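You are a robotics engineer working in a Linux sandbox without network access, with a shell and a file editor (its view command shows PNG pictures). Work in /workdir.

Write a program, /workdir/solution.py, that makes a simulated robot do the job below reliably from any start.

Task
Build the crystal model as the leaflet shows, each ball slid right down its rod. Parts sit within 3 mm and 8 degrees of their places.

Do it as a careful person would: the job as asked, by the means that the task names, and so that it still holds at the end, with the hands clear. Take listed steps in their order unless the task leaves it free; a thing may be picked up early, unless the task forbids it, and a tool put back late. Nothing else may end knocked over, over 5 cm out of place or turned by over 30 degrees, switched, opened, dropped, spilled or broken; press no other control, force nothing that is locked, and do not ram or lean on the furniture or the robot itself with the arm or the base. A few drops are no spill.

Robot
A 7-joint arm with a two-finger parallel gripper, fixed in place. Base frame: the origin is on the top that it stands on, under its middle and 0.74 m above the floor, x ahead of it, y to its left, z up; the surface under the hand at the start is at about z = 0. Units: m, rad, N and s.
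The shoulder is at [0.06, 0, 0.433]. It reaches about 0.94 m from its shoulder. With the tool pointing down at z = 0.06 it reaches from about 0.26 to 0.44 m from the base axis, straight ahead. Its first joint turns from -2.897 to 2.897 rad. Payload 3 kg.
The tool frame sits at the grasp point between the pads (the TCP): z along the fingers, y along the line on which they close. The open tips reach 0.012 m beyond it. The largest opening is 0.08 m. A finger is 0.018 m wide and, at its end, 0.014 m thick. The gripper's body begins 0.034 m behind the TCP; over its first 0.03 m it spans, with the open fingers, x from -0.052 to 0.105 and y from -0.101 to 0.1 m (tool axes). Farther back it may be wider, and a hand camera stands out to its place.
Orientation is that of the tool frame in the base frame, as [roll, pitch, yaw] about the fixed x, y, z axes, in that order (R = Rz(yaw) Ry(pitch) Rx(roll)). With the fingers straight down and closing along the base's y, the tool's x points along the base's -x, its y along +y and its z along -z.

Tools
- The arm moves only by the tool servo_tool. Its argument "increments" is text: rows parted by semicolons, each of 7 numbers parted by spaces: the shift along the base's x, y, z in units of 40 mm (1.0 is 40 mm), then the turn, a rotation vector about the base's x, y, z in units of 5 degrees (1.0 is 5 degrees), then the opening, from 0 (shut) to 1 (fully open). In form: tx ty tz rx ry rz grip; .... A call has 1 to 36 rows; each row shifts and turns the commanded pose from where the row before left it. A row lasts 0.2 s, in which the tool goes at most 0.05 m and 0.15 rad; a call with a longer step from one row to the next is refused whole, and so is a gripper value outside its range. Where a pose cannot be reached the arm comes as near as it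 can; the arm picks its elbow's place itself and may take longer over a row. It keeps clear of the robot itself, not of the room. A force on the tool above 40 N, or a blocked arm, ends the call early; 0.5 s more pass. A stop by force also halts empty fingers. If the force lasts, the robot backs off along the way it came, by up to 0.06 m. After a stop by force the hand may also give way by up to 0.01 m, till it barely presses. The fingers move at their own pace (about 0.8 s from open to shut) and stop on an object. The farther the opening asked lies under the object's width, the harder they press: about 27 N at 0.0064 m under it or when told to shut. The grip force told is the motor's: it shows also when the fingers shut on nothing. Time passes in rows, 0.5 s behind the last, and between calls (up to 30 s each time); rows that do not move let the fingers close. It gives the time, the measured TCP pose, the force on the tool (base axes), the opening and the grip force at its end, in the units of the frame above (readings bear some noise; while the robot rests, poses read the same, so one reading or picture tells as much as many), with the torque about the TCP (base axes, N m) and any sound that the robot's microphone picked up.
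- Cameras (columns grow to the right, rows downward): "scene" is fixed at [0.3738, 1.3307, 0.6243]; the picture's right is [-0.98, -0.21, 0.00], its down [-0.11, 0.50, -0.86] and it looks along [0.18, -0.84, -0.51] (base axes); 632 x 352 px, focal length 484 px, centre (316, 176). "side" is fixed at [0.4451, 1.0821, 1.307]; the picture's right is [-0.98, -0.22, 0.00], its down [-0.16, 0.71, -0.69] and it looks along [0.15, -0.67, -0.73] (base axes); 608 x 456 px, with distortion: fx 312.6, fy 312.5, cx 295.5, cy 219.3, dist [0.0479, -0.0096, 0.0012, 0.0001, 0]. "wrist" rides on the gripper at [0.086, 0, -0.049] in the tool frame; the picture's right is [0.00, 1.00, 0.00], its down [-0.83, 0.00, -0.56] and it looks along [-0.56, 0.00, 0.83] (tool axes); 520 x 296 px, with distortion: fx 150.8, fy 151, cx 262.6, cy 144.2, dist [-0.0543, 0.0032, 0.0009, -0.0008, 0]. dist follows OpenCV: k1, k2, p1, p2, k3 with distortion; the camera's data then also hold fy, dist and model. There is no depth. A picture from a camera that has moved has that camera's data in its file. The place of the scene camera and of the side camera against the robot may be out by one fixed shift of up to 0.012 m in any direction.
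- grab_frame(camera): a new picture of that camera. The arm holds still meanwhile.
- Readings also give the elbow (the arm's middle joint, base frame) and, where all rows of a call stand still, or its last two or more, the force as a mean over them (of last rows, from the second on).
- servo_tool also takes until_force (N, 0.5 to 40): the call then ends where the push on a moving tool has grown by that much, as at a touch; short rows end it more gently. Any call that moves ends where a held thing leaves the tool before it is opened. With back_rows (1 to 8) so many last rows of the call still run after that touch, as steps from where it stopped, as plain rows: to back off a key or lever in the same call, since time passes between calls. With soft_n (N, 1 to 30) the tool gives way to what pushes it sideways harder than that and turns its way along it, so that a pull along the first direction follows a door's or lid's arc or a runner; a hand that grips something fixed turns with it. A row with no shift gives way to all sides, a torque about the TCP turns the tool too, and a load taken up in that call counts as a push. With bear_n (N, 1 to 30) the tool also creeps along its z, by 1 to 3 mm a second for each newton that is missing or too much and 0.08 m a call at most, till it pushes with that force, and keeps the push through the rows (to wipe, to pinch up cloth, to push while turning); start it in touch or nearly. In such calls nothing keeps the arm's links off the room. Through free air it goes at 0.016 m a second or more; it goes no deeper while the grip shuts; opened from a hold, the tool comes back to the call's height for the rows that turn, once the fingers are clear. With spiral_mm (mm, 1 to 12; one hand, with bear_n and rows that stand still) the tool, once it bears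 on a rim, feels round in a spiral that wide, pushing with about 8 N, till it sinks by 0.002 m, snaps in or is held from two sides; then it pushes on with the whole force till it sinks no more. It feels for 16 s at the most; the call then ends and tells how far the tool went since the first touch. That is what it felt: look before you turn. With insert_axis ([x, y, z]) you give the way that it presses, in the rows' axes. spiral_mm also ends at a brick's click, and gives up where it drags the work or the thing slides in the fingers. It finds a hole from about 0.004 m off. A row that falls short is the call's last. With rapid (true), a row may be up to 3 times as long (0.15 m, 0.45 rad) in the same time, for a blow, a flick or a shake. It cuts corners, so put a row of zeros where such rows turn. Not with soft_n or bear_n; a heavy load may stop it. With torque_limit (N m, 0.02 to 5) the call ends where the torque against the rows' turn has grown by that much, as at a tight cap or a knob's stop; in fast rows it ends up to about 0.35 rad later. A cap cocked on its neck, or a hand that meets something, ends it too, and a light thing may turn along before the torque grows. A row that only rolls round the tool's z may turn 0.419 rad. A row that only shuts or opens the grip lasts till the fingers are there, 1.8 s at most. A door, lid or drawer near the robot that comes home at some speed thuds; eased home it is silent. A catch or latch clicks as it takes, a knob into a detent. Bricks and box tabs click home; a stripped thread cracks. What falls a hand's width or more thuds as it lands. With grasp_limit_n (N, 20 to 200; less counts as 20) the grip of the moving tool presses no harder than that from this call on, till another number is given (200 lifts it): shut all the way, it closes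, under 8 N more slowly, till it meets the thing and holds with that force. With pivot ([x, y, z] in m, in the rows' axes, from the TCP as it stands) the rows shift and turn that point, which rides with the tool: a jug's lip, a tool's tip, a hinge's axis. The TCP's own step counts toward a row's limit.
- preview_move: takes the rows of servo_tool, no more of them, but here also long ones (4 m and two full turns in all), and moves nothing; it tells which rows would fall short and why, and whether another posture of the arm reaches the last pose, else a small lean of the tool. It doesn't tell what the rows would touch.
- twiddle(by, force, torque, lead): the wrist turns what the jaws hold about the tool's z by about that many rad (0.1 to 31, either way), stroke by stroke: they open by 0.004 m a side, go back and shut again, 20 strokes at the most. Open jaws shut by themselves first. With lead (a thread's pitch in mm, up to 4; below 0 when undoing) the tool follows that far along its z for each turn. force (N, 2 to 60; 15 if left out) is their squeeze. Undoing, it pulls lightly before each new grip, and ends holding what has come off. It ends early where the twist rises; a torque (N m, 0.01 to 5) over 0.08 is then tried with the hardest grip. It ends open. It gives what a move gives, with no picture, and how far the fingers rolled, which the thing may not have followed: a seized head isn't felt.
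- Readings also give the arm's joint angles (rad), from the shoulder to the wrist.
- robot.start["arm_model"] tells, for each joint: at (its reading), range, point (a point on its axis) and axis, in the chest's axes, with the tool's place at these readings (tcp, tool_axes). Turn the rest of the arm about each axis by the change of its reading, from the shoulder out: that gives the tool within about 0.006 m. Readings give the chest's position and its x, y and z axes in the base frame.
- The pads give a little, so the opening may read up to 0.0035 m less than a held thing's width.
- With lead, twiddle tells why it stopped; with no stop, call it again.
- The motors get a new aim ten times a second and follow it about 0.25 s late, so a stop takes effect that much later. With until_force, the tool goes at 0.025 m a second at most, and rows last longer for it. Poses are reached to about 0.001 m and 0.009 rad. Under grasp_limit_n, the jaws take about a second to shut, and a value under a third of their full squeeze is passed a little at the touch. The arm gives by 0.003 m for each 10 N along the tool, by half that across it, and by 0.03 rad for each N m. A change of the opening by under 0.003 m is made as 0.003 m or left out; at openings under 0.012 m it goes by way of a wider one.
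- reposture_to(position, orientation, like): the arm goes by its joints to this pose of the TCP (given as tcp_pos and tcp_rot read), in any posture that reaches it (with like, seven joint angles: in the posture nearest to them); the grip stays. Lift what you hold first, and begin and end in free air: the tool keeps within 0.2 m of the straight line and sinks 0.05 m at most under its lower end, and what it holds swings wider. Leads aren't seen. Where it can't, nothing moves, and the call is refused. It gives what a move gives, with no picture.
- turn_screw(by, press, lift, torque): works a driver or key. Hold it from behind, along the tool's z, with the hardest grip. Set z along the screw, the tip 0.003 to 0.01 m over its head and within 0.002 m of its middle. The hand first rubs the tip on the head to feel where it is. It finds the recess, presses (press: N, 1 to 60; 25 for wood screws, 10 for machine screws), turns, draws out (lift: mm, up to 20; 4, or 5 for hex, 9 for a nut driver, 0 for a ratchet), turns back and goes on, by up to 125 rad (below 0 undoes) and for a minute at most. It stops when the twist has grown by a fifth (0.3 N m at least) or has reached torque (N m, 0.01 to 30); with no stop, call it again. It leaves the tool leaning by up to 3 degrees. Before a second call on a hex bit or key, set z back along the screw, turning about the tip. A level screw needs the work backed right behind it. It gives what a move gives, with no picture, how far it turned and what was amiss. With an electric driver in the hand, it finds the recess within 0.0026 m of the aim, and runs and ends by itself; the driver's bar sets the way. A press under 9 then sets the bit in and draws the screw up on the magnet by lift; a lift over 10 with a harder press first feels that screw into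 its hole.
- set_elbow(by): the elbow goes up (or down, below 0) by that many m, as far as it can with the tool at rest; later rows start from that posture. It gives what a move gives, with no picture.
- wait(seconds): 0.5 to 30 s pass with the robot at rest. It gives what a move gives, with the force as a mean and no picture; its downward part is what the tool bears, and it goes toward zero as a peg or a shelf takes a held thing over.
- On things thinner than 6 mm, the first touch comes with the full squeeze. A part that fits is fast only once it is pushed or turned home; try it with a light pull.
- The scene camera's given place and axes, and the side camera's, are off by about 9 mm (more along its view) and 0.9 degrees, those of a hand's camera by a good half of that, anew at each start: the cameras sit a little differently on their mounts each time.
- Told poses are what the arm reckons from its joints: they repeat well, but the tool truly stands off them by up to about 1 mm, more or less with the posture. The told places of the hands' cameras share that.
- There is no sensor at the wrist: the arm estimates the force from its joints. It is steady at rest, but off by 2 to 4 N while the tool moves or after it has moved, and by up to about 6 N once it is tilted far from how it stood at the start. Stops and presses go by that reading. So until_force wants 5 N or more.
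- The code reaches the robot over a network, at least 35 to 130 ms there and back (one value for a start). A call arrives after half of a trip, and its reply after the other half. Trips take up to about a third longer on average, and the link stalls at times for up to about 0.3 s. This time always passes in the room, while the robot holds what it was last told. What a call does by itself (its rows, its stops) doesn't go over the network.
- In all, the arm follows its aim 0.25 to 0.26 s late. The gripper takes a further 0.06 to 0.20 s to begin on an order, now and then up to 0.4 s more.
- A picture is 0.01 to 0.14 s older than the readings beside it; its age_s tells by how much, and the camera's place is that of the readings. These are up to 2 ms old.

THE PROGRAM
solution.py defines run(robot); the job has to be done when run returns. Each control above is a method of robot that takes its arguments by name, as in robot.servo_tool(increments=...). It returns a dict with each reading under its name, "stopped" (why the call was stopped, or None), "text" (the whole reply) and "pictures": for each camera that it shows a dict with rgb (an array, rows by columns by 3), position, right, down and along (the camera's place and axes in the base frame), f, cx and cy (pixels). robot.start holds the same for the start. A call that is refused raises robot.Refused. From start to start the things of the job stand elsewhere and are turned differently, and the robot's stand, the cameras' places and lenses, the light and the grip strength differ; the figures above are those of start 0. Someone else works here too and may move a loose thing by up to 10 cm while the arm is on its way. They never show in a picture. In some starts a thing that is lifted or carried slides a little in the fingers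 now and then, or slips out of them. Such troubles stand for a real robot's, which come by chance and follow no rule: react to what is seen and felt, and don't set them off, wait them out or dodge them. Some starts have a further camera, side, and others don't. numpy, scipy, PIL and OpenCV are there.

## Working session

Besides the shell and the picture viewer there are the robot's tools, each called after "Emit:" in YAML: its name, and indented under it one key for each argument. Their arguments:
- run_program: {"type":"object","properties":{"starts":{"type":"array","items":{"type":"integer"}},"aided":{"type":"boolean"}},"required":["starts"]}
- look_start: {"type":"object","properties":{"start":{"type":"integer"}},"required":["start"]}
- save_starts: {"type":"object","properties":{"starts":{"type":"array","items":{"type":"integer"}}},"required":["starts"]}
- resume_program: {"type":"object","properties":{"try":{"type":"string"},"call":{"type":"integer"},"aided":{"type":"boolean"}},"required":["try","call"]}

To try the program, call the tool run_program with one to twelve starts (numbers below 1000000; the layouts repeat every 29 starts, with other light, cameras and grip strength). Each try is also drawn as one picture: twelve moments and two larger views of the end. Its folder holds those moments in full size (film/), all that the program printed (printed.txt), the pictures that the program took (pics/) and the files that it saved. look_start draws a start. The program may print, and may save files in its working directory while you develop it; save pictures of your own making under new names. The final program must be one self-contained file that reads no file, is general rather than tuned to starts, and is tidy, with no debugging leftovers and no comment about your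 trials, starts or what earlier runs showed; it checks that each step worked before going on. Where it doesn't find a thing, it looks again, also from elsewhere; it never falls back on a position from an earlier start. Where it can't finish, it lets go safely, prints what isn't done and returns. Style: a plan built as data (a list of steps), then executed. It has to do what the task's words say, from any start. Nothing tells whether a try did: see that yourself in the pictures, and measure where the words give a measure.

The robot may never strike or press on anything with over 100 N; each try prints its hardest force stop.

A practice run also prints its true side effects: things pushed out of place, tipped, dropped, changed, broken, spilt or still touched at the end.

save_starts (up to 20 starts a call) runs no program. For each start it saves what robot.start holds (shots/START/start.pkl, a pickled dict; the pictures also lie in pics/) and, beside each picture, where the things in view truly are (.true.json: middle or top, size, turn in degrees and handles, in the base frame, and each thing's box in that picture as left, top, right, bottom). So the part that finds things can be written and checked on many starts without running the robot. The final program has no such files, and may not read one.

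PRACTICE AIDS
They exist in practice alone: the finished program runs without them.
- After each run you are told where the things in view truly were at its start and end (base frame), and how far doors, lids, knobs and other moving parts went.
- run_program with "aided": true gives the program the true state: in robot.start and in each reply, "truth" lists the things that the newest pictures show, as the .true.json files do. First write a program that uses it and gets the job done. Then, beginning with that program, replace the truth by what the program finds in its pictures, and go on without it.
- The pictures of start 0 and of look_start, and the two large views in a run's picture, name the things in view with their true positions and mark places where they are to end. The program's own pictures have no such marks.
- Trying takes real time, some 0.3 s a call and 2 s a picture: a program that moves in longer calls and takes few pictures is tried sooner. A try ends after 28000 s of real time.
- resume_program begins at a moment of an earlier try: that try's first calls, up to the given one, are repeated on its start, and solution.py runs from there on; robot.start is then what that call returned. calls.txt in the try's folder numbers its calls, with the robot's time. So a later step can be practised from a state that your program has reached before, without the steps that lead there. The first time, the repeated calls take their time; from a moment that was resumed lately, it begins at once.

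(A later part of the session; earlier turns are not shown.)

```bash
cd /workdir && cat src/i_job.py
```

```text
# ---------------------------------------------------------------- the work

# (reach, bearing from the work's middle, height, camera's side from outward, tilt), angles in degrees
SURVEY = [(0.35, 18, 0.42, -180, 0), (0.35, -5, 0.42, -180, 0), (0.42, 8, 0.42, -180, 0), (0.55, 0, 0.42, -180, 0), (0.62, -22, 0.33, -205, 10), (0.62, 22, 0.33, -155, 10),
          (0.70, 22, 0.28, -75, 20), (0.70, -22, 0.28, -85, 15), (0.73, -22, 0.28, 0, 25),
          (0.70, 0, 0.30, 0, 25), (0.73, 24, 0.28, 5, 25)]
# Shifts (camera's side, closing line) of the aim at one try after another to get on a rod.
FEELERS = [(0, 0), (0, 0), (0.0015, 0), (-0.0015, 0), (0, 0.0015), (0, -0.0015)]
ATTEMPTS = 8


class Trouble(Exception):
    """Things aren't as they were thought to be; a new look at the bench may help."""


class BadGrip(Trouble):
    """The part in the hand has to be set down and taken anew."""


class Stuck(Trouble):
    """No part can be got at, as far as the last look at the bench showed."""


class GivenUp(Exception):
    """The job can't go on."""


class Builder:
    def __init__(self, robot):
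        self.robot, self.arm, self.mount, self.scene = robot, Arm(robot), Mount(), Scene()
        self.mount.learn(robot.start["pictures"]["wrist"], self.arm.place, self.arm.axes)
        self.held = self.middle = None
        self.calibrated = self.informed = False

    # -- moving

    def go(self, arrived, what):
        """Raises Trouble unless a move went through with the held part still in the hand."""
        self.check_grip()
        if not arrived:
            raise Trouble(f"{what} was blocked")

    def check_grip(self):
        if self.held and not self.holding():
            name, self.held = self.held.kind.name, None
            note("DROP", name, self.arm.place, "r", reach_of(self.arm.place), "base", length((self.arm.place - self.scene.base_place) * LEVEL))  # DBG
            raise Trouble(f"the {name} has slipped out")

    def holding(self):
        return -0.0055 < self.arm.width - self.held.width < 0.003

    def clear_height(self):
        if not self.held:
            return TRAVEL_HEIGHT + 0.015
        return TRAVEL_HEIGHT + length(self.held.centre) + self.held.kind.below

    def rise(self):
        aim = self.arm.aim[0]
        if aim[2] < self.clear_height() - 0.001:
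            self.go(self.arm.line(aim * LEVEL + self.clear_height() * UP), "the way up")

    def travel(self, place, axes):
        """Goes over the rods to a place above this one."""
        self.rise()
        self.go(self.arm.swing(place * LEVEL + max(place[2], self.clear_height()) * UP, axes), "the way across")
        self.go(self.arm.rest(), "the way across")

    def carry(self, place, axes):
        """Takes the held part to a pose: by a low way where there is one, else over the rods."""
        route = plan_route(self.scene, self.held, self.arm.aim, (place, axes))
        if route:
            self.go(self.arm.follow(*route, CARRY_SPEED, rest=2), "the way across")
        else:
            self.travel(place, axes)
            self.descend(place, axes)
        note("   route", route and round(durations(*route, 0.1).sum(), 1), route and route[0][:, 2].max(), "off", (self.arm.place - place) * 1000, "joints", np.round(np.array(self.arm.reply.get("joint angles", np.zeros(7))) - posture_for(place, axes).joints, 2), "t", self.arm.reply["time_s"] - self.taken)  # DBG

    def descend(self, place, axes=None, gently=False):
        limits = {"speed": 0.025, "until_force": 9} if gently else {"speed": 0.1}
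        arrived = self.arm.line(place, axes, rest=3, **limits)
        if not arrived and (not self.held or self.holding()):
            self.scene.blocked_poses.append((place, self.arm.axes))
        self.go(arrived, "the way down")

    # -- looking

    def look(self):
        reply = self.robot.grab_frame(camera="wrist")
        picture = reply["pictures"]["wrist"]
        self.mount.learn(picture, self.arm.place, self.arm.axes)
        self.truth = reply.get("truth", [])  # DBG
        self.shots = getattr(self, "shots", 0) + 1  # DBG
        record(self.shots, self.truth, self.mount.error, self.held and (self.held.kind.name, self.held.centre, self.held.axis, self.held.hold), self.arm.reply["time_s"], self.arm.width, (self.arm.place, self.arm.axes))  # DBG
        return View(picture, self.mount)

    def true(self, part):  # DBG
        near = [t for t in self.truth if t["name"] == part.kind.name]  # DBG
        if near:  # DBG
            shift = (part.kind.above - part.kind.below) / 2 * (UP if part.axis is None else part.axis)  # DBG
            t = min(near, key=lambda t: length(t["centre"] - part.centre - shift))  # DBG
            return "true err %s tilt %s" % (np.round((part.centre + shift - t["centre"]) * 1000, 1), t["tilt"])  # DBG
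        return ""  # DBG

    def find_work(self):
        """The bearing of the work: between the red and the green balls, as seen from about there."""
        angle = bearing(self.arm.place)
        elsewhere = [0.5 * angle, 0.0, -0.7, 0.7]
        for _ in range(8):
            self.travel(polar(0.5, angle, 0.42), tool_axes(angle + np.pi, 0.0))
            view, groups = self.look(), []
            for colour in ("red", "green"):
                balls = [seen.at_height(0.022) for seen in find_balls(view, colour) if seen.support > 0.5]
                bearings = [bearing(ball) for ball in balls if reach_of(ball) > 0.55]
                groups += [np.median(bearings)] if len(bearings) > 1 else []
            note("work", angle, groups)  # DBG
            if len(groups) == 2 and np.ptp(groups) < 1.0 and abs(np.mean(groups) - angle) < 0.4:
                return np.mean(groups)
            if groups and abs(np.mean(groups) - angle) > 0.1:
                angle += np.clip(np.mean(groups) - angle, -0.6, 0.6)
            elif elsewhere:
                angle = elsewhere.pop(0)
        raise GivenUp("the kit wasn't found")

    def survey(self, step):
        """Looks the bench over and finds everything anew; looks from further places while the step's part is missing."""
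        if self.middle is None:
            self.middle = self.find_work()
        views, sightings, colour = [], [], step.kind.colour
        for shift in (0, 0.15, -0.15):
            for reach, side, height, yaw, tilt in SURVEY:
                angle = self.middle + shift + np.radians(side)
                self.travel(polar(reach, angle, height), tool_axes(angle + np.radians(yaw), np.radians(tilt)))
                views.append(self.look())
                sightings += [seen for each in BALL_HEIGHTS.items() for seen in find_balls(views[-1], *each)]
            self.calibrated = self.calibrated or calibrate(self.mount, sightings)
            self.informed = self.calibrated and self.scene.map(views, sightings, step)
            if self.informed:
                self.middle = bearing(self.scene.base_place)
                self.follow_clues(views)
                note("survey", self.mount.error, self.mount.shift, "".join(p.kind.name[0] + ("" if p.upright else "?") for p in self.scene.parts), len(self.scene.trays), "#", self.shots)  # DBG
                if self.scene.missing(colour, self.held) <= 0 or any(part.kind is step.kind for part in self.scene.parts):
                    return
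        if not self.informed:
            raise Trouble("the model's base wasn't found")

    def follow_clues(self, views):
        """Takes a closer look where a missing ball may be."""
        for colour in RADIUS:
            for clue in self.scene.clues(views, colour) if self.scene.missing(colour, self.held) > 0 else ():
                part = self.inspect(colour, clue, 0.22)
                if part and length(self.scene.part_blobs()[:, :3] - part.centre).min(initial=1) > 0.016:
                    self.scene.parts.append(part)
                if self.scene.missing(colour, self.held) <= 0:
                    break

    def inspect(self, colour, point, nearest=0.14):
        """Looks at a ball that is about here from several sides; gives its part, or None."""
        views = []
        for yaw in np.radians([-240, -180, -120, -60, 0]) + bearing(point):
            pose = choose_look(self.scene, point, yaw, self.mount.place, nearest + 0.1 * bool(self.held))
            if pose:
                self.arm.opening = self.arm.opening if self.held else 0.04
                self.travel(*pose)
                self.descend(*pose)
                views.append(self.look())
        nearby = [seen.centre for view in views for seen in find_balls(view, colour, point[2])]
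        for guess in [point] + sorted(nearby, key=lambda centre: length(centre - point))[:2]:
            centre, support = locate_ball(views, colour, guess)
            if support > 1 and length(centre - point) < 0.04:
                blobs = self.scene.part_blobs(Part(None, point, None))
                part = standing_stem(colour, centre, views) or identify(colour, centre, views, blobs)
                note("  inspect", part.kind.name, part.centre, part.axis, self.true(part), "#", self.shots)  # DBG
                return part
        return None

    def look_round(self, part):
        """Brings what is known of a loose part up to date."""
        found = self.inspect(part.kind.colour, part.centre)
        if found is None or len(self.scene.others(found)) < len(self.scene.others(part)):
            raise Trouble(f"a {part.kind.name} has gone")
        self.scene.parts = self.scene.others(part) + [found]
        return found

    # -- handling

    def take(self, move):
        """Picks a part up; it is measured twice on the way down."""
        if move.room < -0.6:
            raise Stuck("the hand has no room to take the part")
        part, axes, name = replace(move.part), move.axes, move.part.kind.name
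        self.travel(tool_place(part, axes), axes)
        high = self.look()
        if not self.scene.unchanged(high, part.centre):
            raise Trouble("the parts have been moved")
        self.arm.opening = opening_for(part)
        self.descend(tool_place(part, axes) + 0.035 * UP, gently=move.room < 0.6)
        seen = sight(self.look(), part.centre, part.kind.colour, 4.0)
        if not seen or not seen.fits(part.centre, 0.005):
            raise Trouble(f"the {name} isn't where it was")
        note("  low", (seen.centre - part.centre) * 1000, round(float(seen.support), 2), "#", self.shots)  # DBG
        part.centre = seen.at_height((part.centre[2] + seen.centre[2]) / 2)
        note("   ", self.true(part))  # DBG
        place = tool_place(part, axes)
        self.go(self.arm.line(place + 0.026 * UP, speed=0.025, until_force=9), "the way down")
        if not self.arm.line(place, speed=0.025, rest=2, until_force=8) and length(self.arm.place - place) > 0.004:
            self.scene.blocked_poses.append((place, axes))
            note("    met", (self.arm.place - place) * 1000, self.arm.force)  # DBG
            raise Trouble(f"the fingers met something beside the {name}")
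        note("    at", (self.arm.place - place) * 1000, self.arm.reply["stopped"] or "")  # DBG
        self.held = part.within(self.arm.place, self.arm.axes)
        self.arm.grip(0.0)
        if not self.holding():
            self.let_go()
            raise Trouble(f"the {name} wasn't caught")
        self.taken = self.arm.reply["time_s"]  # DBG
        self.scene.parts = self.scene.others(part)
        self.go(self.arm.line(self.arm.aim[0] + 0.024 * UP, speed=0.04), "the way up")
        note("    got", self.arm.width, self.arm.force)  # DBG

    def check_held(self, view):
        """Measures the part in the hand anew; gives how far its ball has shifted."""
        before, now = self.held, examine(view, self.held)
        if now is None:
            raise BadGrip(f"the {before.kind.name} isn't seen in the hand")
        self.held = now
        note("   held", now.centre * 1000, "moved", (now.centre - before.centre) * 1000, "lean", np.degrees((view.tool_axes @ now.axis)[:2] @ unit(view.tool_axes[:2, :2].T).T).round(1) if now.axis is not None else None, self.true(now.moved(view.tool_place, view.tool_axes)), "#", self.shots)  # DBG
        return length(now.centre - before.centre)

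    def let_go(self):
        self.arm.grip(opening_for(self.held) + 0.001)
        self.held = None

    def put_down(self, spot, axes):
        """Sets the held part on the bench, and gives it as it is thought to lie."""
        self.carry(resting_place(self.held, spot, axes) + (0.025 + self.held.kind.above * self.held.kind.stemmed) * UP, axes)
        if self.held.kind.stemmed:
            self.held = examine(self.look(), self.held) or self.held
            if self.held.hold and (axes @ self.held.axis)[2] > 0.95:
                axes = turn_onto(axes @ self.held.axis, UP) @ axes
            self.descend(resting_place(self.held, spot, axes) + 0.025 * UP, axes, gently=True)
        self.held = examine(self.look(), self.held) or self.held
        self.arm.line(resting_place(self.held, spot, axes), speed=0.02, rest=1, until_force=6)
        self.check_grip()
        part = replace(self.held.moved(self.arm.place, self.arm.axes), hold=0.0)
        note("   put", part.centre, part.axis, self.true(part), self.arm.force, "#", self.shots)  # DBG
        self.let_go()
        self.arm.rest(1.0)
        self.go(self.arm.line(self.arm.aim[0] + 0.03 * UP, speed=0.04), "the way up")
        self.scene.parts.append(part)
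        return part

    def lay_aside(self):
        """Sets the held part down on the nearest free spot, the way up that it is."""
        part = self.held.moved(self.arm.place, self.arm.axes)
        turned = turn(YAWS[::2, None] * UP) @ self.arm.axes
        self.put_down(*choose_spot(self.scene, part, self.held, free_spots(self.scene, part), turned)[1:])

    def shift(self, move):
        """Takes a part, sets it down elsewhere and sees how it lies there."""
        if move.part: note("shift", move.part.kind.name, move.part.centre, move.part.axis, move.part.hold, move.room, move.spot, np.degrees(np.arcsin([move.axes[2, 0], move.turned[2, 0]])))  # DBG
        self.take(move)
        return self.look_round(self.put_down(move.spot, move.turned))

    def find_lying(self, kind):
        """A part of this kind among the balls of its colour, each looked at closely."""
        candidates = [part for part in self.scene.parts if part.kind.colour == kind.colour]
        for candidate in sorted(candidates, key=lambda part: (part.upright, part.kind is not kind)):
            part = self.look_round(candidate)
            if part.kind is kind:
                return part
        raise Stuck(f"no {kind.name} is in sight")

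    def fetch(self, kind, rods):
        """Gets an upright part of this kind into the hand, held so that it can go on one of the rods."""
        part = None
        for _ in range(ATTEMPTS):
            upright = [each for each in self.scene.parts if each.kind is kind and each.upright]
            if upright:
                move = choose_pick(self.scene, upright, rods)
                note("pick", kind.name, move.part.centre, "r", reach_of(move.part.centre), "room", move.room, "tilt", np.degrees(np.arcsin(move.axes[2, 0])), "t", self.arm.reply["time_s"])  # DBG
                carry = choose_carry(self.scene, move.part) if move.room < 0.45 and part is None else move
                if carry.room <= move.room + 0.1 * (move.room > 0.1):
                    return self.take(move)
                part = self.shift(carry)
            elif part is None or part.kind is not kind:
                part = self.find_lying(kind)
            else:
                move = choose_turn(self.scene, part) if part.axis is not None else Move(-np.inf)
                part = self.shift(move if move.room > 0.25 else choose_carry(self.scene, part))
        raise Trouble(f"the {kind.name} couldn't be stood up")

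    # -- threading

    def over_rod(self, rod, axes):
        """The pose in which the held part's lower end is on the rod's tip."""
        lean = axes @ self.held.axis
        if angle_between(lean, UP) > np.radians(1.5 if self.held.kind.stemmed else 5):
            axes = turn_onto(lean, UP) @ axes
        return self.scene.tip(rod) - axes @ self.held.mouth, axes

    def approach(self, rods):
        """Brings the held part over one of the rods; gives the rod and the view from there."""
        for _ in range(3):
            room, rod, axes = choose_rod(self.scene, self.held, rods, self.arm.aim)
            note("  rod", rod, room)  # DBG
            if room < 0:
                break
            place, axes = self.over_rod(rod, axes)
            self.carry(place + 0.035 * UP, axes)
            view = self.look()
            self.check_held(view)
            if not self.scene.refit_base([view], self.held):
                raise Trouble("the base isn't where it was")
            axes = self.over_rod(rod, axes)[1]
            if thread_margins(self.scene, self.held, rod, self.held.mouth, axes) > min(room, 1) - 0.25:
                return rod, view
        raise BadGrip("the hand has no clear way to the rod")

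    def push_on(self, place, depth):
        """Lowers the held part from the rod's tip, giving way sideways as it goes on; gives how far it got."""
        goal, sunk = place - depth * UP, 0.0
        for _ in range(3):
            arrived = self.arm.line(goal, speed=0.015, until_force=6)
            note("    in", (self.arm.place - place) * 1000, self.arm.force, "" if arrived else "STOP")  # DBG
            self.check_grip()
            before, sunk = sunk, place[2] - self.arm.place[2]
            if arrived or sunk > 0.75 * depth or sunk < before + 0.0015:
                break
            goal = self.arm.place * LEVEL + goal[2] * UP
        return sunk

    def thread(self, rods):
        """Lowers the held part on to one of the rods and lets it slide; gives the rod."""
        rod, high = self.approach(rods)
        depth = insertion(self.held.kind)
        for feeler in FEELERS:
            place, axes = self.over_rod(rod, self.arm.aim[1])
            if thread_margins(self.scene, self.held, rod, self.held.mouth, axes) < -0.25:
                break
            self.descend(place + 0.014 * UP, axes)
            view = self.look()
            self.check_held(view)
            if not self.scene.refit_base([high, view], self.held):
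                raise Trouble("the base has been moved")
            place, axes = self.over_rod(rod, axes)
            place = place + unit(axes[:, :2].T * LEVEL).T @ feeler
            self.go(self.arm.line(place + 0.003 * UP, axes, speed=0.02, rest=1), "the way to the rod")
            note("    over", (self.arm.place - place) * 1000)  # DBG
            sunk = self.push_on(place, depth)
            if sunk - self.check_held(self.look()) > 0.6 * depth:
                self.let_go()
                return rod
            note("    RETRY")  # DBG
            self.go(self.arm.line(self.arm.aim[0] + (sunk + 0.01) * UP, speed=0.03), "the way up")
        raise BadGrip(f"the {self.held.kind.name} wouldn't go on its rod")

    def seated(self, rod, step):
        """Whether the part is seen right down its rod."""
        wanted = self.scene.on_rod(rod, step).centre
        self.go(self.arm.line(self.arm.aim[0] + 0.04 * UP, speed=0.08, rest=2), "the way up")
        for side in (None, -45, -135, -225, 0):
            if side is not None:
                yaw = bearing(wanted) + np.radians(side)
                self.travel(wanted + 0.03 * heading(yaw), tool_axes(yaw, np.radians(10)))
            seen = sight(self.look(), wanted, step.kind.colour)
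            note("  seat", side, seen and ((seen.centre - wanted) * 1000, round(float(seen.miss(wanted)) * 1000, 1), seen.support), self.true(self.scene.on_rod(rod, step)), "#", self.shots)  # DBG
            if seen and seen.fits(wanted, 0.0025):
                return True
        return False

    # -- steps

    def attempt(self, step):
        rods = self.scene.free_rods(step)
        if self.held is None:
            self.fetch(step.kind, rods)
        try:
            rod = self.thread(rods)
        except BadGrip:
            self.lay_aside()
            raise
        if not self.seated(rod, step):
            raise Trouble(f"the {step.kind.name} isn't seen down its rod")
        self.scene.stacks[rod].append(step)

    def do(self, step):
        """Puts one part on the model."""
        done, troubles = self.scene.steps_done, []
        while len(troubles) < ATTEMPTS and sum(isinstance(trouble, Stuck) for trouble in troubles) < 3:
            try:
                if not self.informed:
                    self.survey(step)
                if self.scene.steps_done == done:
                    self.attempt(step)
                return
            except Trouble as trouble:
                print(f"Trouble: {trouble}.")
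                note("TROUBLE", trouble, self.arm.reply["stopped"], self.arm.width, self.arm.reply["time_s"], "#", self.shots)  # DBG
                troubles.append(trouble)
                self.informed = False
        raise GivenUp(f"the {step.kind.name} couldn't be put on {step.where}")

    def withdraw(self):
        """Sets down what is still in the hand, and takes the hand clear."""
        for _ in range(3):
            with suppress(Trouble):
                if self.held:
                    self.lay_aside()
                return self.rise()


def run(robot):
    builder = Builder(robot)
    try:
        for step in PLAN:
            builder.do(step)
        print("The model is built.")
    except (GivenUp, robot.Refused) as reason:
        left = Counter(PLAN[builder.scene.steps_done:])
        print(f"Stopped: {reason}. Not done:", "; ".join(f"{n} x {s.kind.name} on {s.where}" for s, n in left.items()))
    finally:
        builder.withdraw()
```

```bash
cd /workdir && cat src/c_kin.py src/d_arm.py src/e_parts.py
```

```text
# ---------------------------------------------------------------- the arm's geometry

SHOULDER = np.array([0.06, 0.0, 0.433])
UPPER_ARM, FOREARM, WRIST_OFFSET, HAND_LENGTH = 0.3266, 0.3928, 0.088, 0.2068
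UPPER_ARM_BEND, FOREARM_BEND = 0.2554, 0.2116
ROLL_RANGE = (-3.45, 1.9)
# Spheres that make up the forearm: (to the left of the wrist, back from it, radius)
FOREARM_BLOBS = np.array([[0, 0, 0.065], [0.082, 0, 0.07], [0.075, 0.07, 0.07],
                          [0.02, 0.08, 0.065], [0.06, 0.15, 0.07], [0, 0.22, 0.075]])


def tool_axes(yaw, tilt):
    """Tool frames with the camera's side toward `yaw` and the fingers leaning that way by `tilt`."""
    yaw, tilt = np.broadcast_arrays(yaw, tilt)
    level, sin, cos = heading(yaw), np.sin(tilt)[..., None], np.cos(tilt)[..., None]
    x, z = level * cos + UP * sin, level * sin - UP * cos
    return np.stack([x, np.cross(z, x), z], -1)


def bearing(point):
    return azimuth(point - SHOULDER)


def reach_of(point):
    return length((point - SHOULDER) * LEVEL)


def in_reach(point):
    return (reach_of(point) > 0.42) & (reach_of(point) < 0.96)


def polar(reach, angle, height):
    return SHOULDER * LEVEL + reach * heading(angle) + height * UP


@dataclass
class Posture:
    """Elbow-up postures, with the centres of FOREARM_BLOBS; `ease` is below zero where a joint runs out."""
    joints: np.ndarray
    forearm: np.ndarray
    ease: np.ndarray


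def posture_for(place, axes):
    """The wrist lies off the hand's axis, in the plane of the forearm; that side is found by halving."""
    x, z = axes[..., 0], axes[..., 2]
    flange = place - HAND_LENGTH * z
    ahead = unit(np.cross(np.cross(UP, heading(bearing(flange))), -z))
    aside, side = np.cross(z, ahead), np.zeros(flange.shape[:-1] + (1,))
    for step in 0.5 ** np.arange(11):
        out = np.cos(side) * ahead + np.sin(side) * aside
        wrist = flange - WRIST_OFFSET * out
        swing, span = bearing(wrist), length(wrist - SHOULDER)
        held = np.minimum(span, UPPER_ARM + FOREARM - 1e-6)
        line = np.arctan2(reach_of(wrist), wrist[..., 2] - SHOULDER[2])
        upper = line - np.arccos(np.clip((UPPER_ARM ** 2 + held ** 2 - FOREARM ** 2) / (2 * UPPER_ARM * held), -1, 1))
        lower = line + np.arccos(np.clip((FOREARM ** 2 + held ** 2 - UPPER_ARM ** 2) / (2 * FOREARM * held), -1, 1))
        lower = lower + FOREARM_BEND
        along = heading(swing) * np.sin(lower)[..., None] + UP * np.cos(lower)[..., None]
        side = side + step * np.where(dot(np.cross(z, out), along) > 0, 1, -1)[..., None]
    hinge, level = np.cross(out, z), np.cross(UP, heading(swing))
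    twist = np.arctan2(dot(np.cross(level, hinge), along), dot(level, hinge))
    bend = np.arctan2(dot(along, out), dot(along, z))
    roll = np.arctan2(dot(np.cross(-out, x), z), dot(-out, x))
    roll = np.where(roll > 2.35, roll - 2 * np.pi, roll)
    joints = np.stack([swing, upper - UPPER_ARM_BEND, 0 * swing, lower - upper + UPPER_ARM_BEND, twist, bend, roll], -1)
    forearm = wrist[..., None, :] + FOREARM_BLOBS[:, :2] @ np.stack([hinge, -along], -2)
    ease = np.min([(0.718 - span) / 0.018, (bend - 0.1) / 0.15, (1.7 - np.abs(twist)) / 0.4,
                   (roll - ROLL_RANGE[0]) / 0.1, (ROLL_RANGE[1] - roll) / 0.1], axis=0)
    return Posture(joints, forearm, ease)


# ---------------------------------------------------------------- moving

FULL_OPENING, ROW_TIME = 0.08, 0.2
CARRY_SPEED, TURN_SPEED = 0.1, 0.5


def durations(places, axes, speed):
    """The time from each of these poses to the next."""
    turns = Rotation.from_matrix(axes[1:] @ axes[:-1].transpose(0, 2, 1)).magnitude()
    return np.maximum(length(np.diff(places, axis=0)) / speed, turns / TURN_SPEED)


class Arm:
    """Moves the tool and keeps the newest readings. `aim` is the pose that the motors were last told."""

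    def __init__(self, robot):
        self.robot = robot
        self.opening = FULL_OPENING
        self.read(robot.start)
        self.aim = self.place, self.axes

    def read(self, reply):
        self.reply = reply
        self.place, self.axes = tool_pose(reply)
        self.force = np.array(reply["contact_force"], float)  # DBG
        self.width = float(reply["gripper_width"])
        if "ound" in reply.get("text", "").split("\n")[-1] or reply.get("sound"): note("   SOUND", reply.get("sound"), reply["text"][-150:])  # DBG
        if reply["stopped"]:
            self.aim = self.place, self.axes
        return not reply["stopped"]

    def rows(self, steps, **limits):
        grip = self.opening / FULL_OPENING
        rows = [" ".join(f"{v:.5f}" for v in (*shift / 0.04, *np.degrees(spin) / 5, grip)) for shift, spin in steps]
        return all(self.read(self.robot.servo_tool(increments=";".join(rows[k:k + 36]), **limits))
                   for k in range(0, len(rows), 36))

    def follow(self, places, axes, speed, rest=0, **limits):
        """Goes through these poses at an even pace, and then stays for `rest` rows; False where it was stopped."""
        places, axes = np.array([self.aim[0], *places]), np.array([self.aim[1], *axes])
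        times = np.r_[0, np.cumsum(durations(places, axes, speed) + 1e-6)]
        ticks = np.r_[np.linspace(0, times[-1], int(times[-1] / ROW_TIME) + 2), np.full(rest, times[-1])]
        shifts = np.diff([np.interp(ticks, times, column) for column in places.T]).T
        turns = Slerp(times, Rotation.from_matrix(axes))(ticks)
        self.aim = places[-1], axes[-1]
        return self.rows(zip(shifts, (turns[1:] * turns[:-1].inv()).as_rotvec()), **limits)

    def line(self, place, axes=None, speed=0.15, rest=0, **limits):
        """Goes straight to a pose; False where it was stopped."""
        start, axes = self.aim[0], self.aim[1] if axes is None else axes
        arrived = self.follow([place], [axes], speed, rest, **limits)
        if not arrived and "on the row's line" in self.reply["stopped"]:
            self.aim = start + unit(place - start) * dot(self.place - start, unit(place - start)), axes
        return arrived

    def swing(self, place, axes):
        """Goes by the joints to a pose, elbow up. Only for high places in free air."""
        try:
            reply = self.robot.reposture_to(position=place.tolist(), like=posture_for(place, axes).joints.tolist(),
                                            orientation=Rotation.from_matrix(axes).as_euler("xyz").tolist())
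        except self.robot.Refused:
            note("   REFUSED", place)  # DBG
            return False
        self.aim = place, axes
        return self.read(reply)

    def grip(self, opening):
        self.opening = min(opening, FULL_OPENING)
        return self.rows([(np.zeros(3), np.zeros(3))])

    def rest(self, seconds=0.5):
        return self.read(self.robot.wait(seconds=seconds))


# ---------------------------------------------------------------- parts in several pictures

@dataclass(eq=False)
class Part:
    """`axis` runs along the bore toward the upper end (None while unknown); the pads take it `hold` along that."""
    kind: Kind
    centre: np.ndarray
    axis: np.ndarray
    hold: float = 0.0

    @property
    def upright(self):
        return self.axis is not None and self.axis[2] > np.cos(np.radians(12 if self.kind.stemmed else 20))

    @property
    def mouth(self):
        return self.centre - self.kind.below * self.axis

    @property
    def grip_point(self):
        return self.centre + self.hold * self.axis if self.hold else self.centre

    @property
    def width(self):
        return 2 * (STEM_RADIUS if self.hold else self.kind.radius)

    def moved(self, place, axes):
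        """This part, given in a frame at (place, axes), in the outer frame."""
        return replace(self, centre=place + axes @ self.centre, axis=None if self.axis is None else axes @ self.axis)

    def within(self, place, axes):
        return self.moved(-place @ axes, axes.T)

    def blobs(self):
        """Spheres (x, y, z, radius) that make up the part."""
        blobs = [[*self.centre, self.kind.radius]]
        if self.kind.stemmed and self.axis is not None:
            for along in np.linspace(-self.kind.below + 0.003, self.kind.above - 0.003, 14):
                blobs.append([*(self.centre + along * self.axis), STEM_RADIUS + 0.001])
        return np.array(blobs)


def triangulate(sightings):
    """The centre that fits the sightings' directions and sizes best."""
    matrix, target = np.zeros((3, 3)), np.zeros(3)
    for seen in sightings:
        along = np.outer(seen.ray, seen.ray)
        weight = (np.eye(3) - along + along * seen.angle ** 2) * (seen.support * seen.angle) ** 2
        matrix, target = matrix + weight, target + weight @ seen.centre
    return np.linalg.solve(matrix, target)


def group_sightings(sightings, tolerance):
    """Sorts sightings into groups that show the same ball from different places."""
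    def backing(point, colour):
        miss = length(np.cross(point - eyes, rays))
        near = [k for k in np.argsort(-miss) if miss[k] < tolerance and free[k] and sightings[k].colour == colour]
        return list({id(sightings[k].view): k for k in near}.values())

    eyes, rays = np.array([s.view.place for s in sightings]), np.array([s.ray for s in sightings])
    seeds = [(k, s.at_height(z)) for k, s in enumerate(sightings)
             for z in ((0.019, 0.046) if s.colour == "blue" else (0.019,))]
    free, groups = np.ones(len(sightings), bool), []
    while free.any():
        group = max((backing(point, sightings[k].colour) for k, point in seeds if free[k]),
                    key=lambda members: sum(sightings[k].support for k in members))
        if len(group) < 2:
            break
        group = max(group, backing(triangulate([sightings[k] for k in group]), sightings[group[0]].colour), key=len)
        free[group] = False
        groups.append([sightings[k] for k in group])
    return groups


def locate_ball(views, colour, centre):
    """Refines the centre of a ball that is about there; gives it with the views' total support."""
    for tolerance in (0.012, 0.004):
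        group = [seen for seen in (sight(view, centre, colour) for view in views) if seen and seen.fits(centre, tolerance)]
        centre = triangulate(group) if group else centre
    return centre, sum(seen.support for seen in group)


def locate_balls(views, sightings):
    """Colours and centres of the balls on the bench that several views agree on, the surest first."""
    guesses = [(group[0].colour, triangulate(group)) for group in group_sightings(sightings, 0.006)]
    guesses += [(seen.colour, seen.centre) for seen in sightings if seen.colour == "blue" and seen.support > 0.55]
    found = []
    for colour, guess in guesses:
        others = np.array([other for _, _, other in found]).reshape(-1, 3)
        if length(others - guess).min(initial=1) > 0.015:
            centre, support = locate_ball(views, colour, guess)
            if support > 1.6 and 0.006 < centre[2] < 0.06 and length(others - centre).min(initial=1) > 0.015:
                found.append((support, colour, centre))
    note("   support", [(c[0], round(float(s), 1)) for s, c, _ in found])  # DBG
    return [ball[1:] for ball in sorted(found, key=lambda ball: -ball[0])]


def calibrate(mount, sightings):
    """Finds the error of the camera's mount from plain colour balls seen from several poses."""
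    sightings = [s for s in sightings if s.support > 0.6 and s.colour != "blue"]
    for tolerance in (0.02, 0.008):
        groups = [g for g in group_sightings(sightings, tolerance) if len(g) > 2]
        if len(groups) < 4:
            return False
        seen = [s for g in groups for s in g]
        ball = np.array([k for k, g in enumerate(groups) for _ in g])
        places, axes = np.array([s.view.told_place for s in seen]), np.array([s.view.told_axes for s in seen])
        first, second = across(np.array([s.axis for s in seen]))
        angles, radii = np.array([s.angle for s in seen]), np.array([RADIUS[s.colour] for s in seen])
        on_tray = np.array([TRAY_TOP + (RED if g[0].colour == "red" else GREEN).below for g in groups])

        def misfit(x):
            centres = x[6:].reshape(-1, 3)
            c = (np.einsum("nij,ni->nj", axes, centres[ball] - places) - x[:3]) @ turn(x[3:6])
            pixels = np.array([dot(unit(c), first), dot(unit(c), second), radii / length(c) - np.sin(angles)])
            return np.concatenate([pixels.ravel() * seen[0].view.f / 0.2, (centres[:, 2] - on_tray) / 0.0008,
                                   x[:6] / np.repeat([0.02, 0.05], 3)])

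        x = np.concatenate([mount.error] + [triangulate(g) for g in groups])
        for loss in ("soft_l1", "cauchy"):
            x = least_squares(misfit, x, loss=loss, x_scale="jac", max_nfev=60).x
        mount.error = x[:6]
    return True


def directions(about, spread, step):
    """Directions within `spread` of `about`, some `step` apart."""
    count = int(4 * np.pi / step ** 2 * (1 - np.cos(spread)) / 2) + 1
    k = np.arange(count)
    z = 1 - (1 - np.cos(spread)) * k / count
    a, b = across(about)
    around = k[:, None] * np.pi * (3 - 5 ** 0.5)
    return z[:, None] * about + np.sqrt(1 - z * z)[:, None] * (np.cos(around) * a + np.sin(around) * b)


def mouth_match(view, kind, centre, axes):
    """How well the picture shows the bore's mouth, if it lay along each of these axes; NaN where hidden."""
    mouth, around = (centre + kind.above * axes)[:, None], circle(axes, 16)
    eye = unit(view.place - mouth)
    facing = dot(eye, axes[:, None])
    if kind.stemmed:
        outer, inner, end = (view.sample(view.shade, mouth + radius * around)
                             for radius in (STEM_RADIUS + 0.0006, STEM_RADIUS - 0.0006, 0.005))
        hole = view.sample(view.shade, mouth - 0.0007 * axes[:, None] + 0.002 * around)
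        match = np.minimum(np.abs(outer - inner), 0.3) + 0.6 * np.clip(end - hole, -0.3, 0.3)
    else:
        # The dark spot is what shows of the bore through the countersink.
        rim = COUNTERSINK_DEPTH * (eye / np.maximum(facing, 0.3)[..., None] - axes[:, None]) + BORE_RADIUS * around
        rim = mouth + rim * np.minimum(1, COUNTERSINK_RADIUS / length(rim))[..., None]
        out = 1.2 * view.pixel(centre) * unit(np.cross(np.roll(rim, -1, 1) - np.roll(rim, 1, 1), eye))
        match = np.clip(view.sample(view.chroma, rim + out) - view.sample(view.chroma, rim - out), -1, 1)
    visible = facing > (0.2 if kind.stemmed else 0.35 + 70 * view.pixel(centre))
    return np.where((visible & view.frames(mouth))[:, 0], match.mean(1), np.nan)


def stem_match(views, kind, centre, axes, blobs=()):
    """For stems along each of these axes: the share of the ball that they hide as they should, less the rest."""
    channel = list(RADIUS).index(kind.colour)
    root = np.sqrt(kind.radius ** 2 - STEM_RADIUS ** 2)
    grid = np.stack(np.meshgrid(*2 * [np.linspace(-1, 1, 21)]), -1).reshape(-1, 2)
    grid = grid[length(grid) <= 1]
    score = np.zeros(len(axes))
    for view in views:
        eye, pixel = unit(view.place - centre), view.pixel(centre)
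        disc = (kind.radius - 1.2 * pixel) * grid @ np.array(across(eye))
        disc = disc[view.shows(centre + disc + 0.7 * kind.radius * eye, blobs)]
        light = view.sample(view.light, centre + disc)
        grey = np.clip((0.52 - light[:, channel] / (light.sum(-1) + 1e-4)) / 0.1, -1, 1)
        for stems in (axes, -axes) if kind.reversible else (axes,):
            side, facing = unit(np.cross(stems, eye)), (stems @ eye)[:, None]
            x, y = np.cross(eye, side) @ disc.T, np.abs(side @ disc.T)
            arc, slant = np.sqrt(np.maximum(STEM_RADIUS ** 2 - y * y, 0)), np.sqrt(1.0001 - facing ** 2)
            inside = np.minimum(STEM_RADIUS - y, x - root * slant + facing * arc)
            inside = np.minimum(inside, kind.above * slant + facing * arc - x)
            score += (np.clip(0.5 + inside / pixel, 0, 1) * (facing > -0.3)) @ grey / len(grid)
    return score / max(len(views), 1)


def stem_outline(views, kind, centre, axes, blobs=()):
    """How clearly stems along each of these axes stand out, on both sides, as grey bars on what lies behind."""
    along = np.linspace(kind.radius + 0.005, kind.above - 0.004, 8)
    along = np.concatenate([along, -along]) if kind.reversible else along
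    points, blobs = centre + along[:, None] * axes[:, None], np.vstack([np.reshape(blobs, (-1, 4)), [*centre, kind.radius]])
    total = count = 0
    for view in views:
        side, blur = unit(np.cross(axes[:, None], points - view.place)), view.pixel(centre)
        offsets = np.array([-1, 1])[:, None] * [STEM_RADIUS + 1.2 * blur, max(0.7 * STEM_RADIUS - 0.7 * blur, 0)]
        tints = np.log(view.sample(view.rgb, points + offsets[..., None, None, None] * side) + 10)
        steps = length(tints[:, 0] - tints[:, 1]).min(0) * (np.ptp(tints[:, 1].mean(0), axis=-1) < 0.2)
        clear = view.shows(points, blobs)
        total, count = total + np.minimum(steps, 0.25) * clear, count + clear
    scores = total / (count + 0.5)
    return 0.5 * scores.mean(1) + 0.5 * np.percentile(scores, 25, axis=1)


def nearest_views(views, centre, blobs=()):
    return sorted((view for view in views if view.shows(centre, blobs)), key=lambda v: length(v.place - centre))[:6]


def standing_stem(colour, centre, views):
    """The stemmed part that stands upright with its ball here, or None."""
    kind = {"blue": BLUE, "green": LONG_GREEN}.get(colour)
    if kind and centre[2] > kind.below - 0.004:
        axes = np.vstack([UP, directions(UP, np.radians(110), 0.3)])
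        match = stem_match(nearest_views(views, centre), kind, centre, axes)
        note("   ss", colour, centre, match[0], match.max())  # DBG
        if match[0] > max(0.03, 0.7 * match.max()):
            return Part(kind, centre, UP)
    return None


def identify(colour, centre, views, blobs=()):
    """Tells which kind of part a ball belongs to, and how its bore lies."""
    views = nearest_views(views, centre, blobs)
    plain, stemmed = {"red": (RED, None), "green": (GREEN, LONG_GREEN), "blue": (None, BLUE)}[colour]
    if not views:
        return Part(plain or stemmed, centre, None)
    axes = directions(UP, np.radians(110), 0.07)
    if plain:
        holes = np.array([mouth_match(view, plain, centre, sign * axes) for view in views for sign in (1, -1)])
        holes = np.nansum(holes, 0) / (np.isfinite(holes).sum(0) + 1)
        bore = axes[np.argmax(holes)] * np.sign(axes[np.argmax(holes), 2])
        note("   id", colour, centre, len(views), "hole", holes.max(), holes[:12].max(), np.degrees(np.arccos(bore[2])))  # DBG
        if holes.max() > 0.25 and bore[2] > np.cos(np.radians(15)):
            return Part(plain, centre, UP)
    if stemmed:
        match = stem_match(views, stemmed, centre, axes, blobs)
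        note("   st", colour, centre, len(views), "stem", match.max(), axes[np.argmax(match)])  # DBG
        if not plain or match.max() > 0.012:
            axes = directions(axes[np.argmax(match)], 0.3, 0.02)
            match = stem_match(views, stemmed, centre, axes, blobs) + 0.2 * stem_outline(views, stemmed, centre, axes, blobs)
            axis = axes[np.argmax(match)]
            return Part(stemmed, centre, axis if plain else axis * np.sign(axis[2]))
    return Part(plain, centre, bore if holes.max() > 0.2 else None)


def examine(view, held):
    """Measures anew a part that is in the hand (tool frame); None where its ball isn't seen."""
    kind, span = held.kind, 0.02 + 0.8 * held.hold
    shifts = span * np.stack(np.meshgrid(np.linspace(-1, 1, 41), 0, np.linspace(-1, 1, 41)), -1).reshape(-1, 3)
    centres = view.tool_place + (held.centre + shifts) @ view.tool_axes.T
    score = ball_cover(view, centres, kind.colour) * view.frames(centres) - 4 * length(shifts)
    seen = sight(view, centres[np.argmax(score)], kind.colour, 5.0)
    if not seen or length(centres - seen.centre).min() > 0.004:
        return None
    before = held.moved(view.tool_place, view.tool_axes)
    now = replace(before, centre=seen.centre)
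    if held.hold:
        now.hold = length(before.grip_point - now.centre)
        if length(np.cross(now.centre - before.centre, before.axis)) > 0.0018:
            now.axis = unit(before.grip_point - now.centre)
    if now.axis is not None and (held.hold or not kind.stemmed):
        now.axis = bore_axis(view, now)
    return now.within(view.tool_place, view.tool_axes)


def bore_axis(view, part):
    """The bore's direction in a close view: the part's own, unless the mouth is clearly seen elsewhere."""
    kind, about = part.kind, part.axis
    if kind.stemmed:
        about = unit(about - (about @ view.tool_axes[:, 1]) * view.tool_axes[:, 1])
        axes = turn(np.arange(-0.008, 0.008, 0.0002)[:, None] / kind.above * view.tool_axes[:, 1]) @ about
    else:
        axes = directions(about, 0.7, 0.025)
    match = np.nan_to_num(mouth_match(view, kind, part.centre, axes))
    if match.max() < (0.28 if kind.stemmed else 0.45):
        note("   no mouth", match.max())  # DBG
        return about
    near = length(axes - axes[np.argmax(match)]) * kind.above < 0.003
    axis = unit(np.maximum(match - 0.8 * match.max(), 0) * near @ axes)
    note("     mouth", match.max(), np.degrees((axis - about) @ view.tool_axes)[:2].round(1))  # DBG
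    return axis if length(axis - about) > (0.035 if kind.stemmed else 0.07) else about
```

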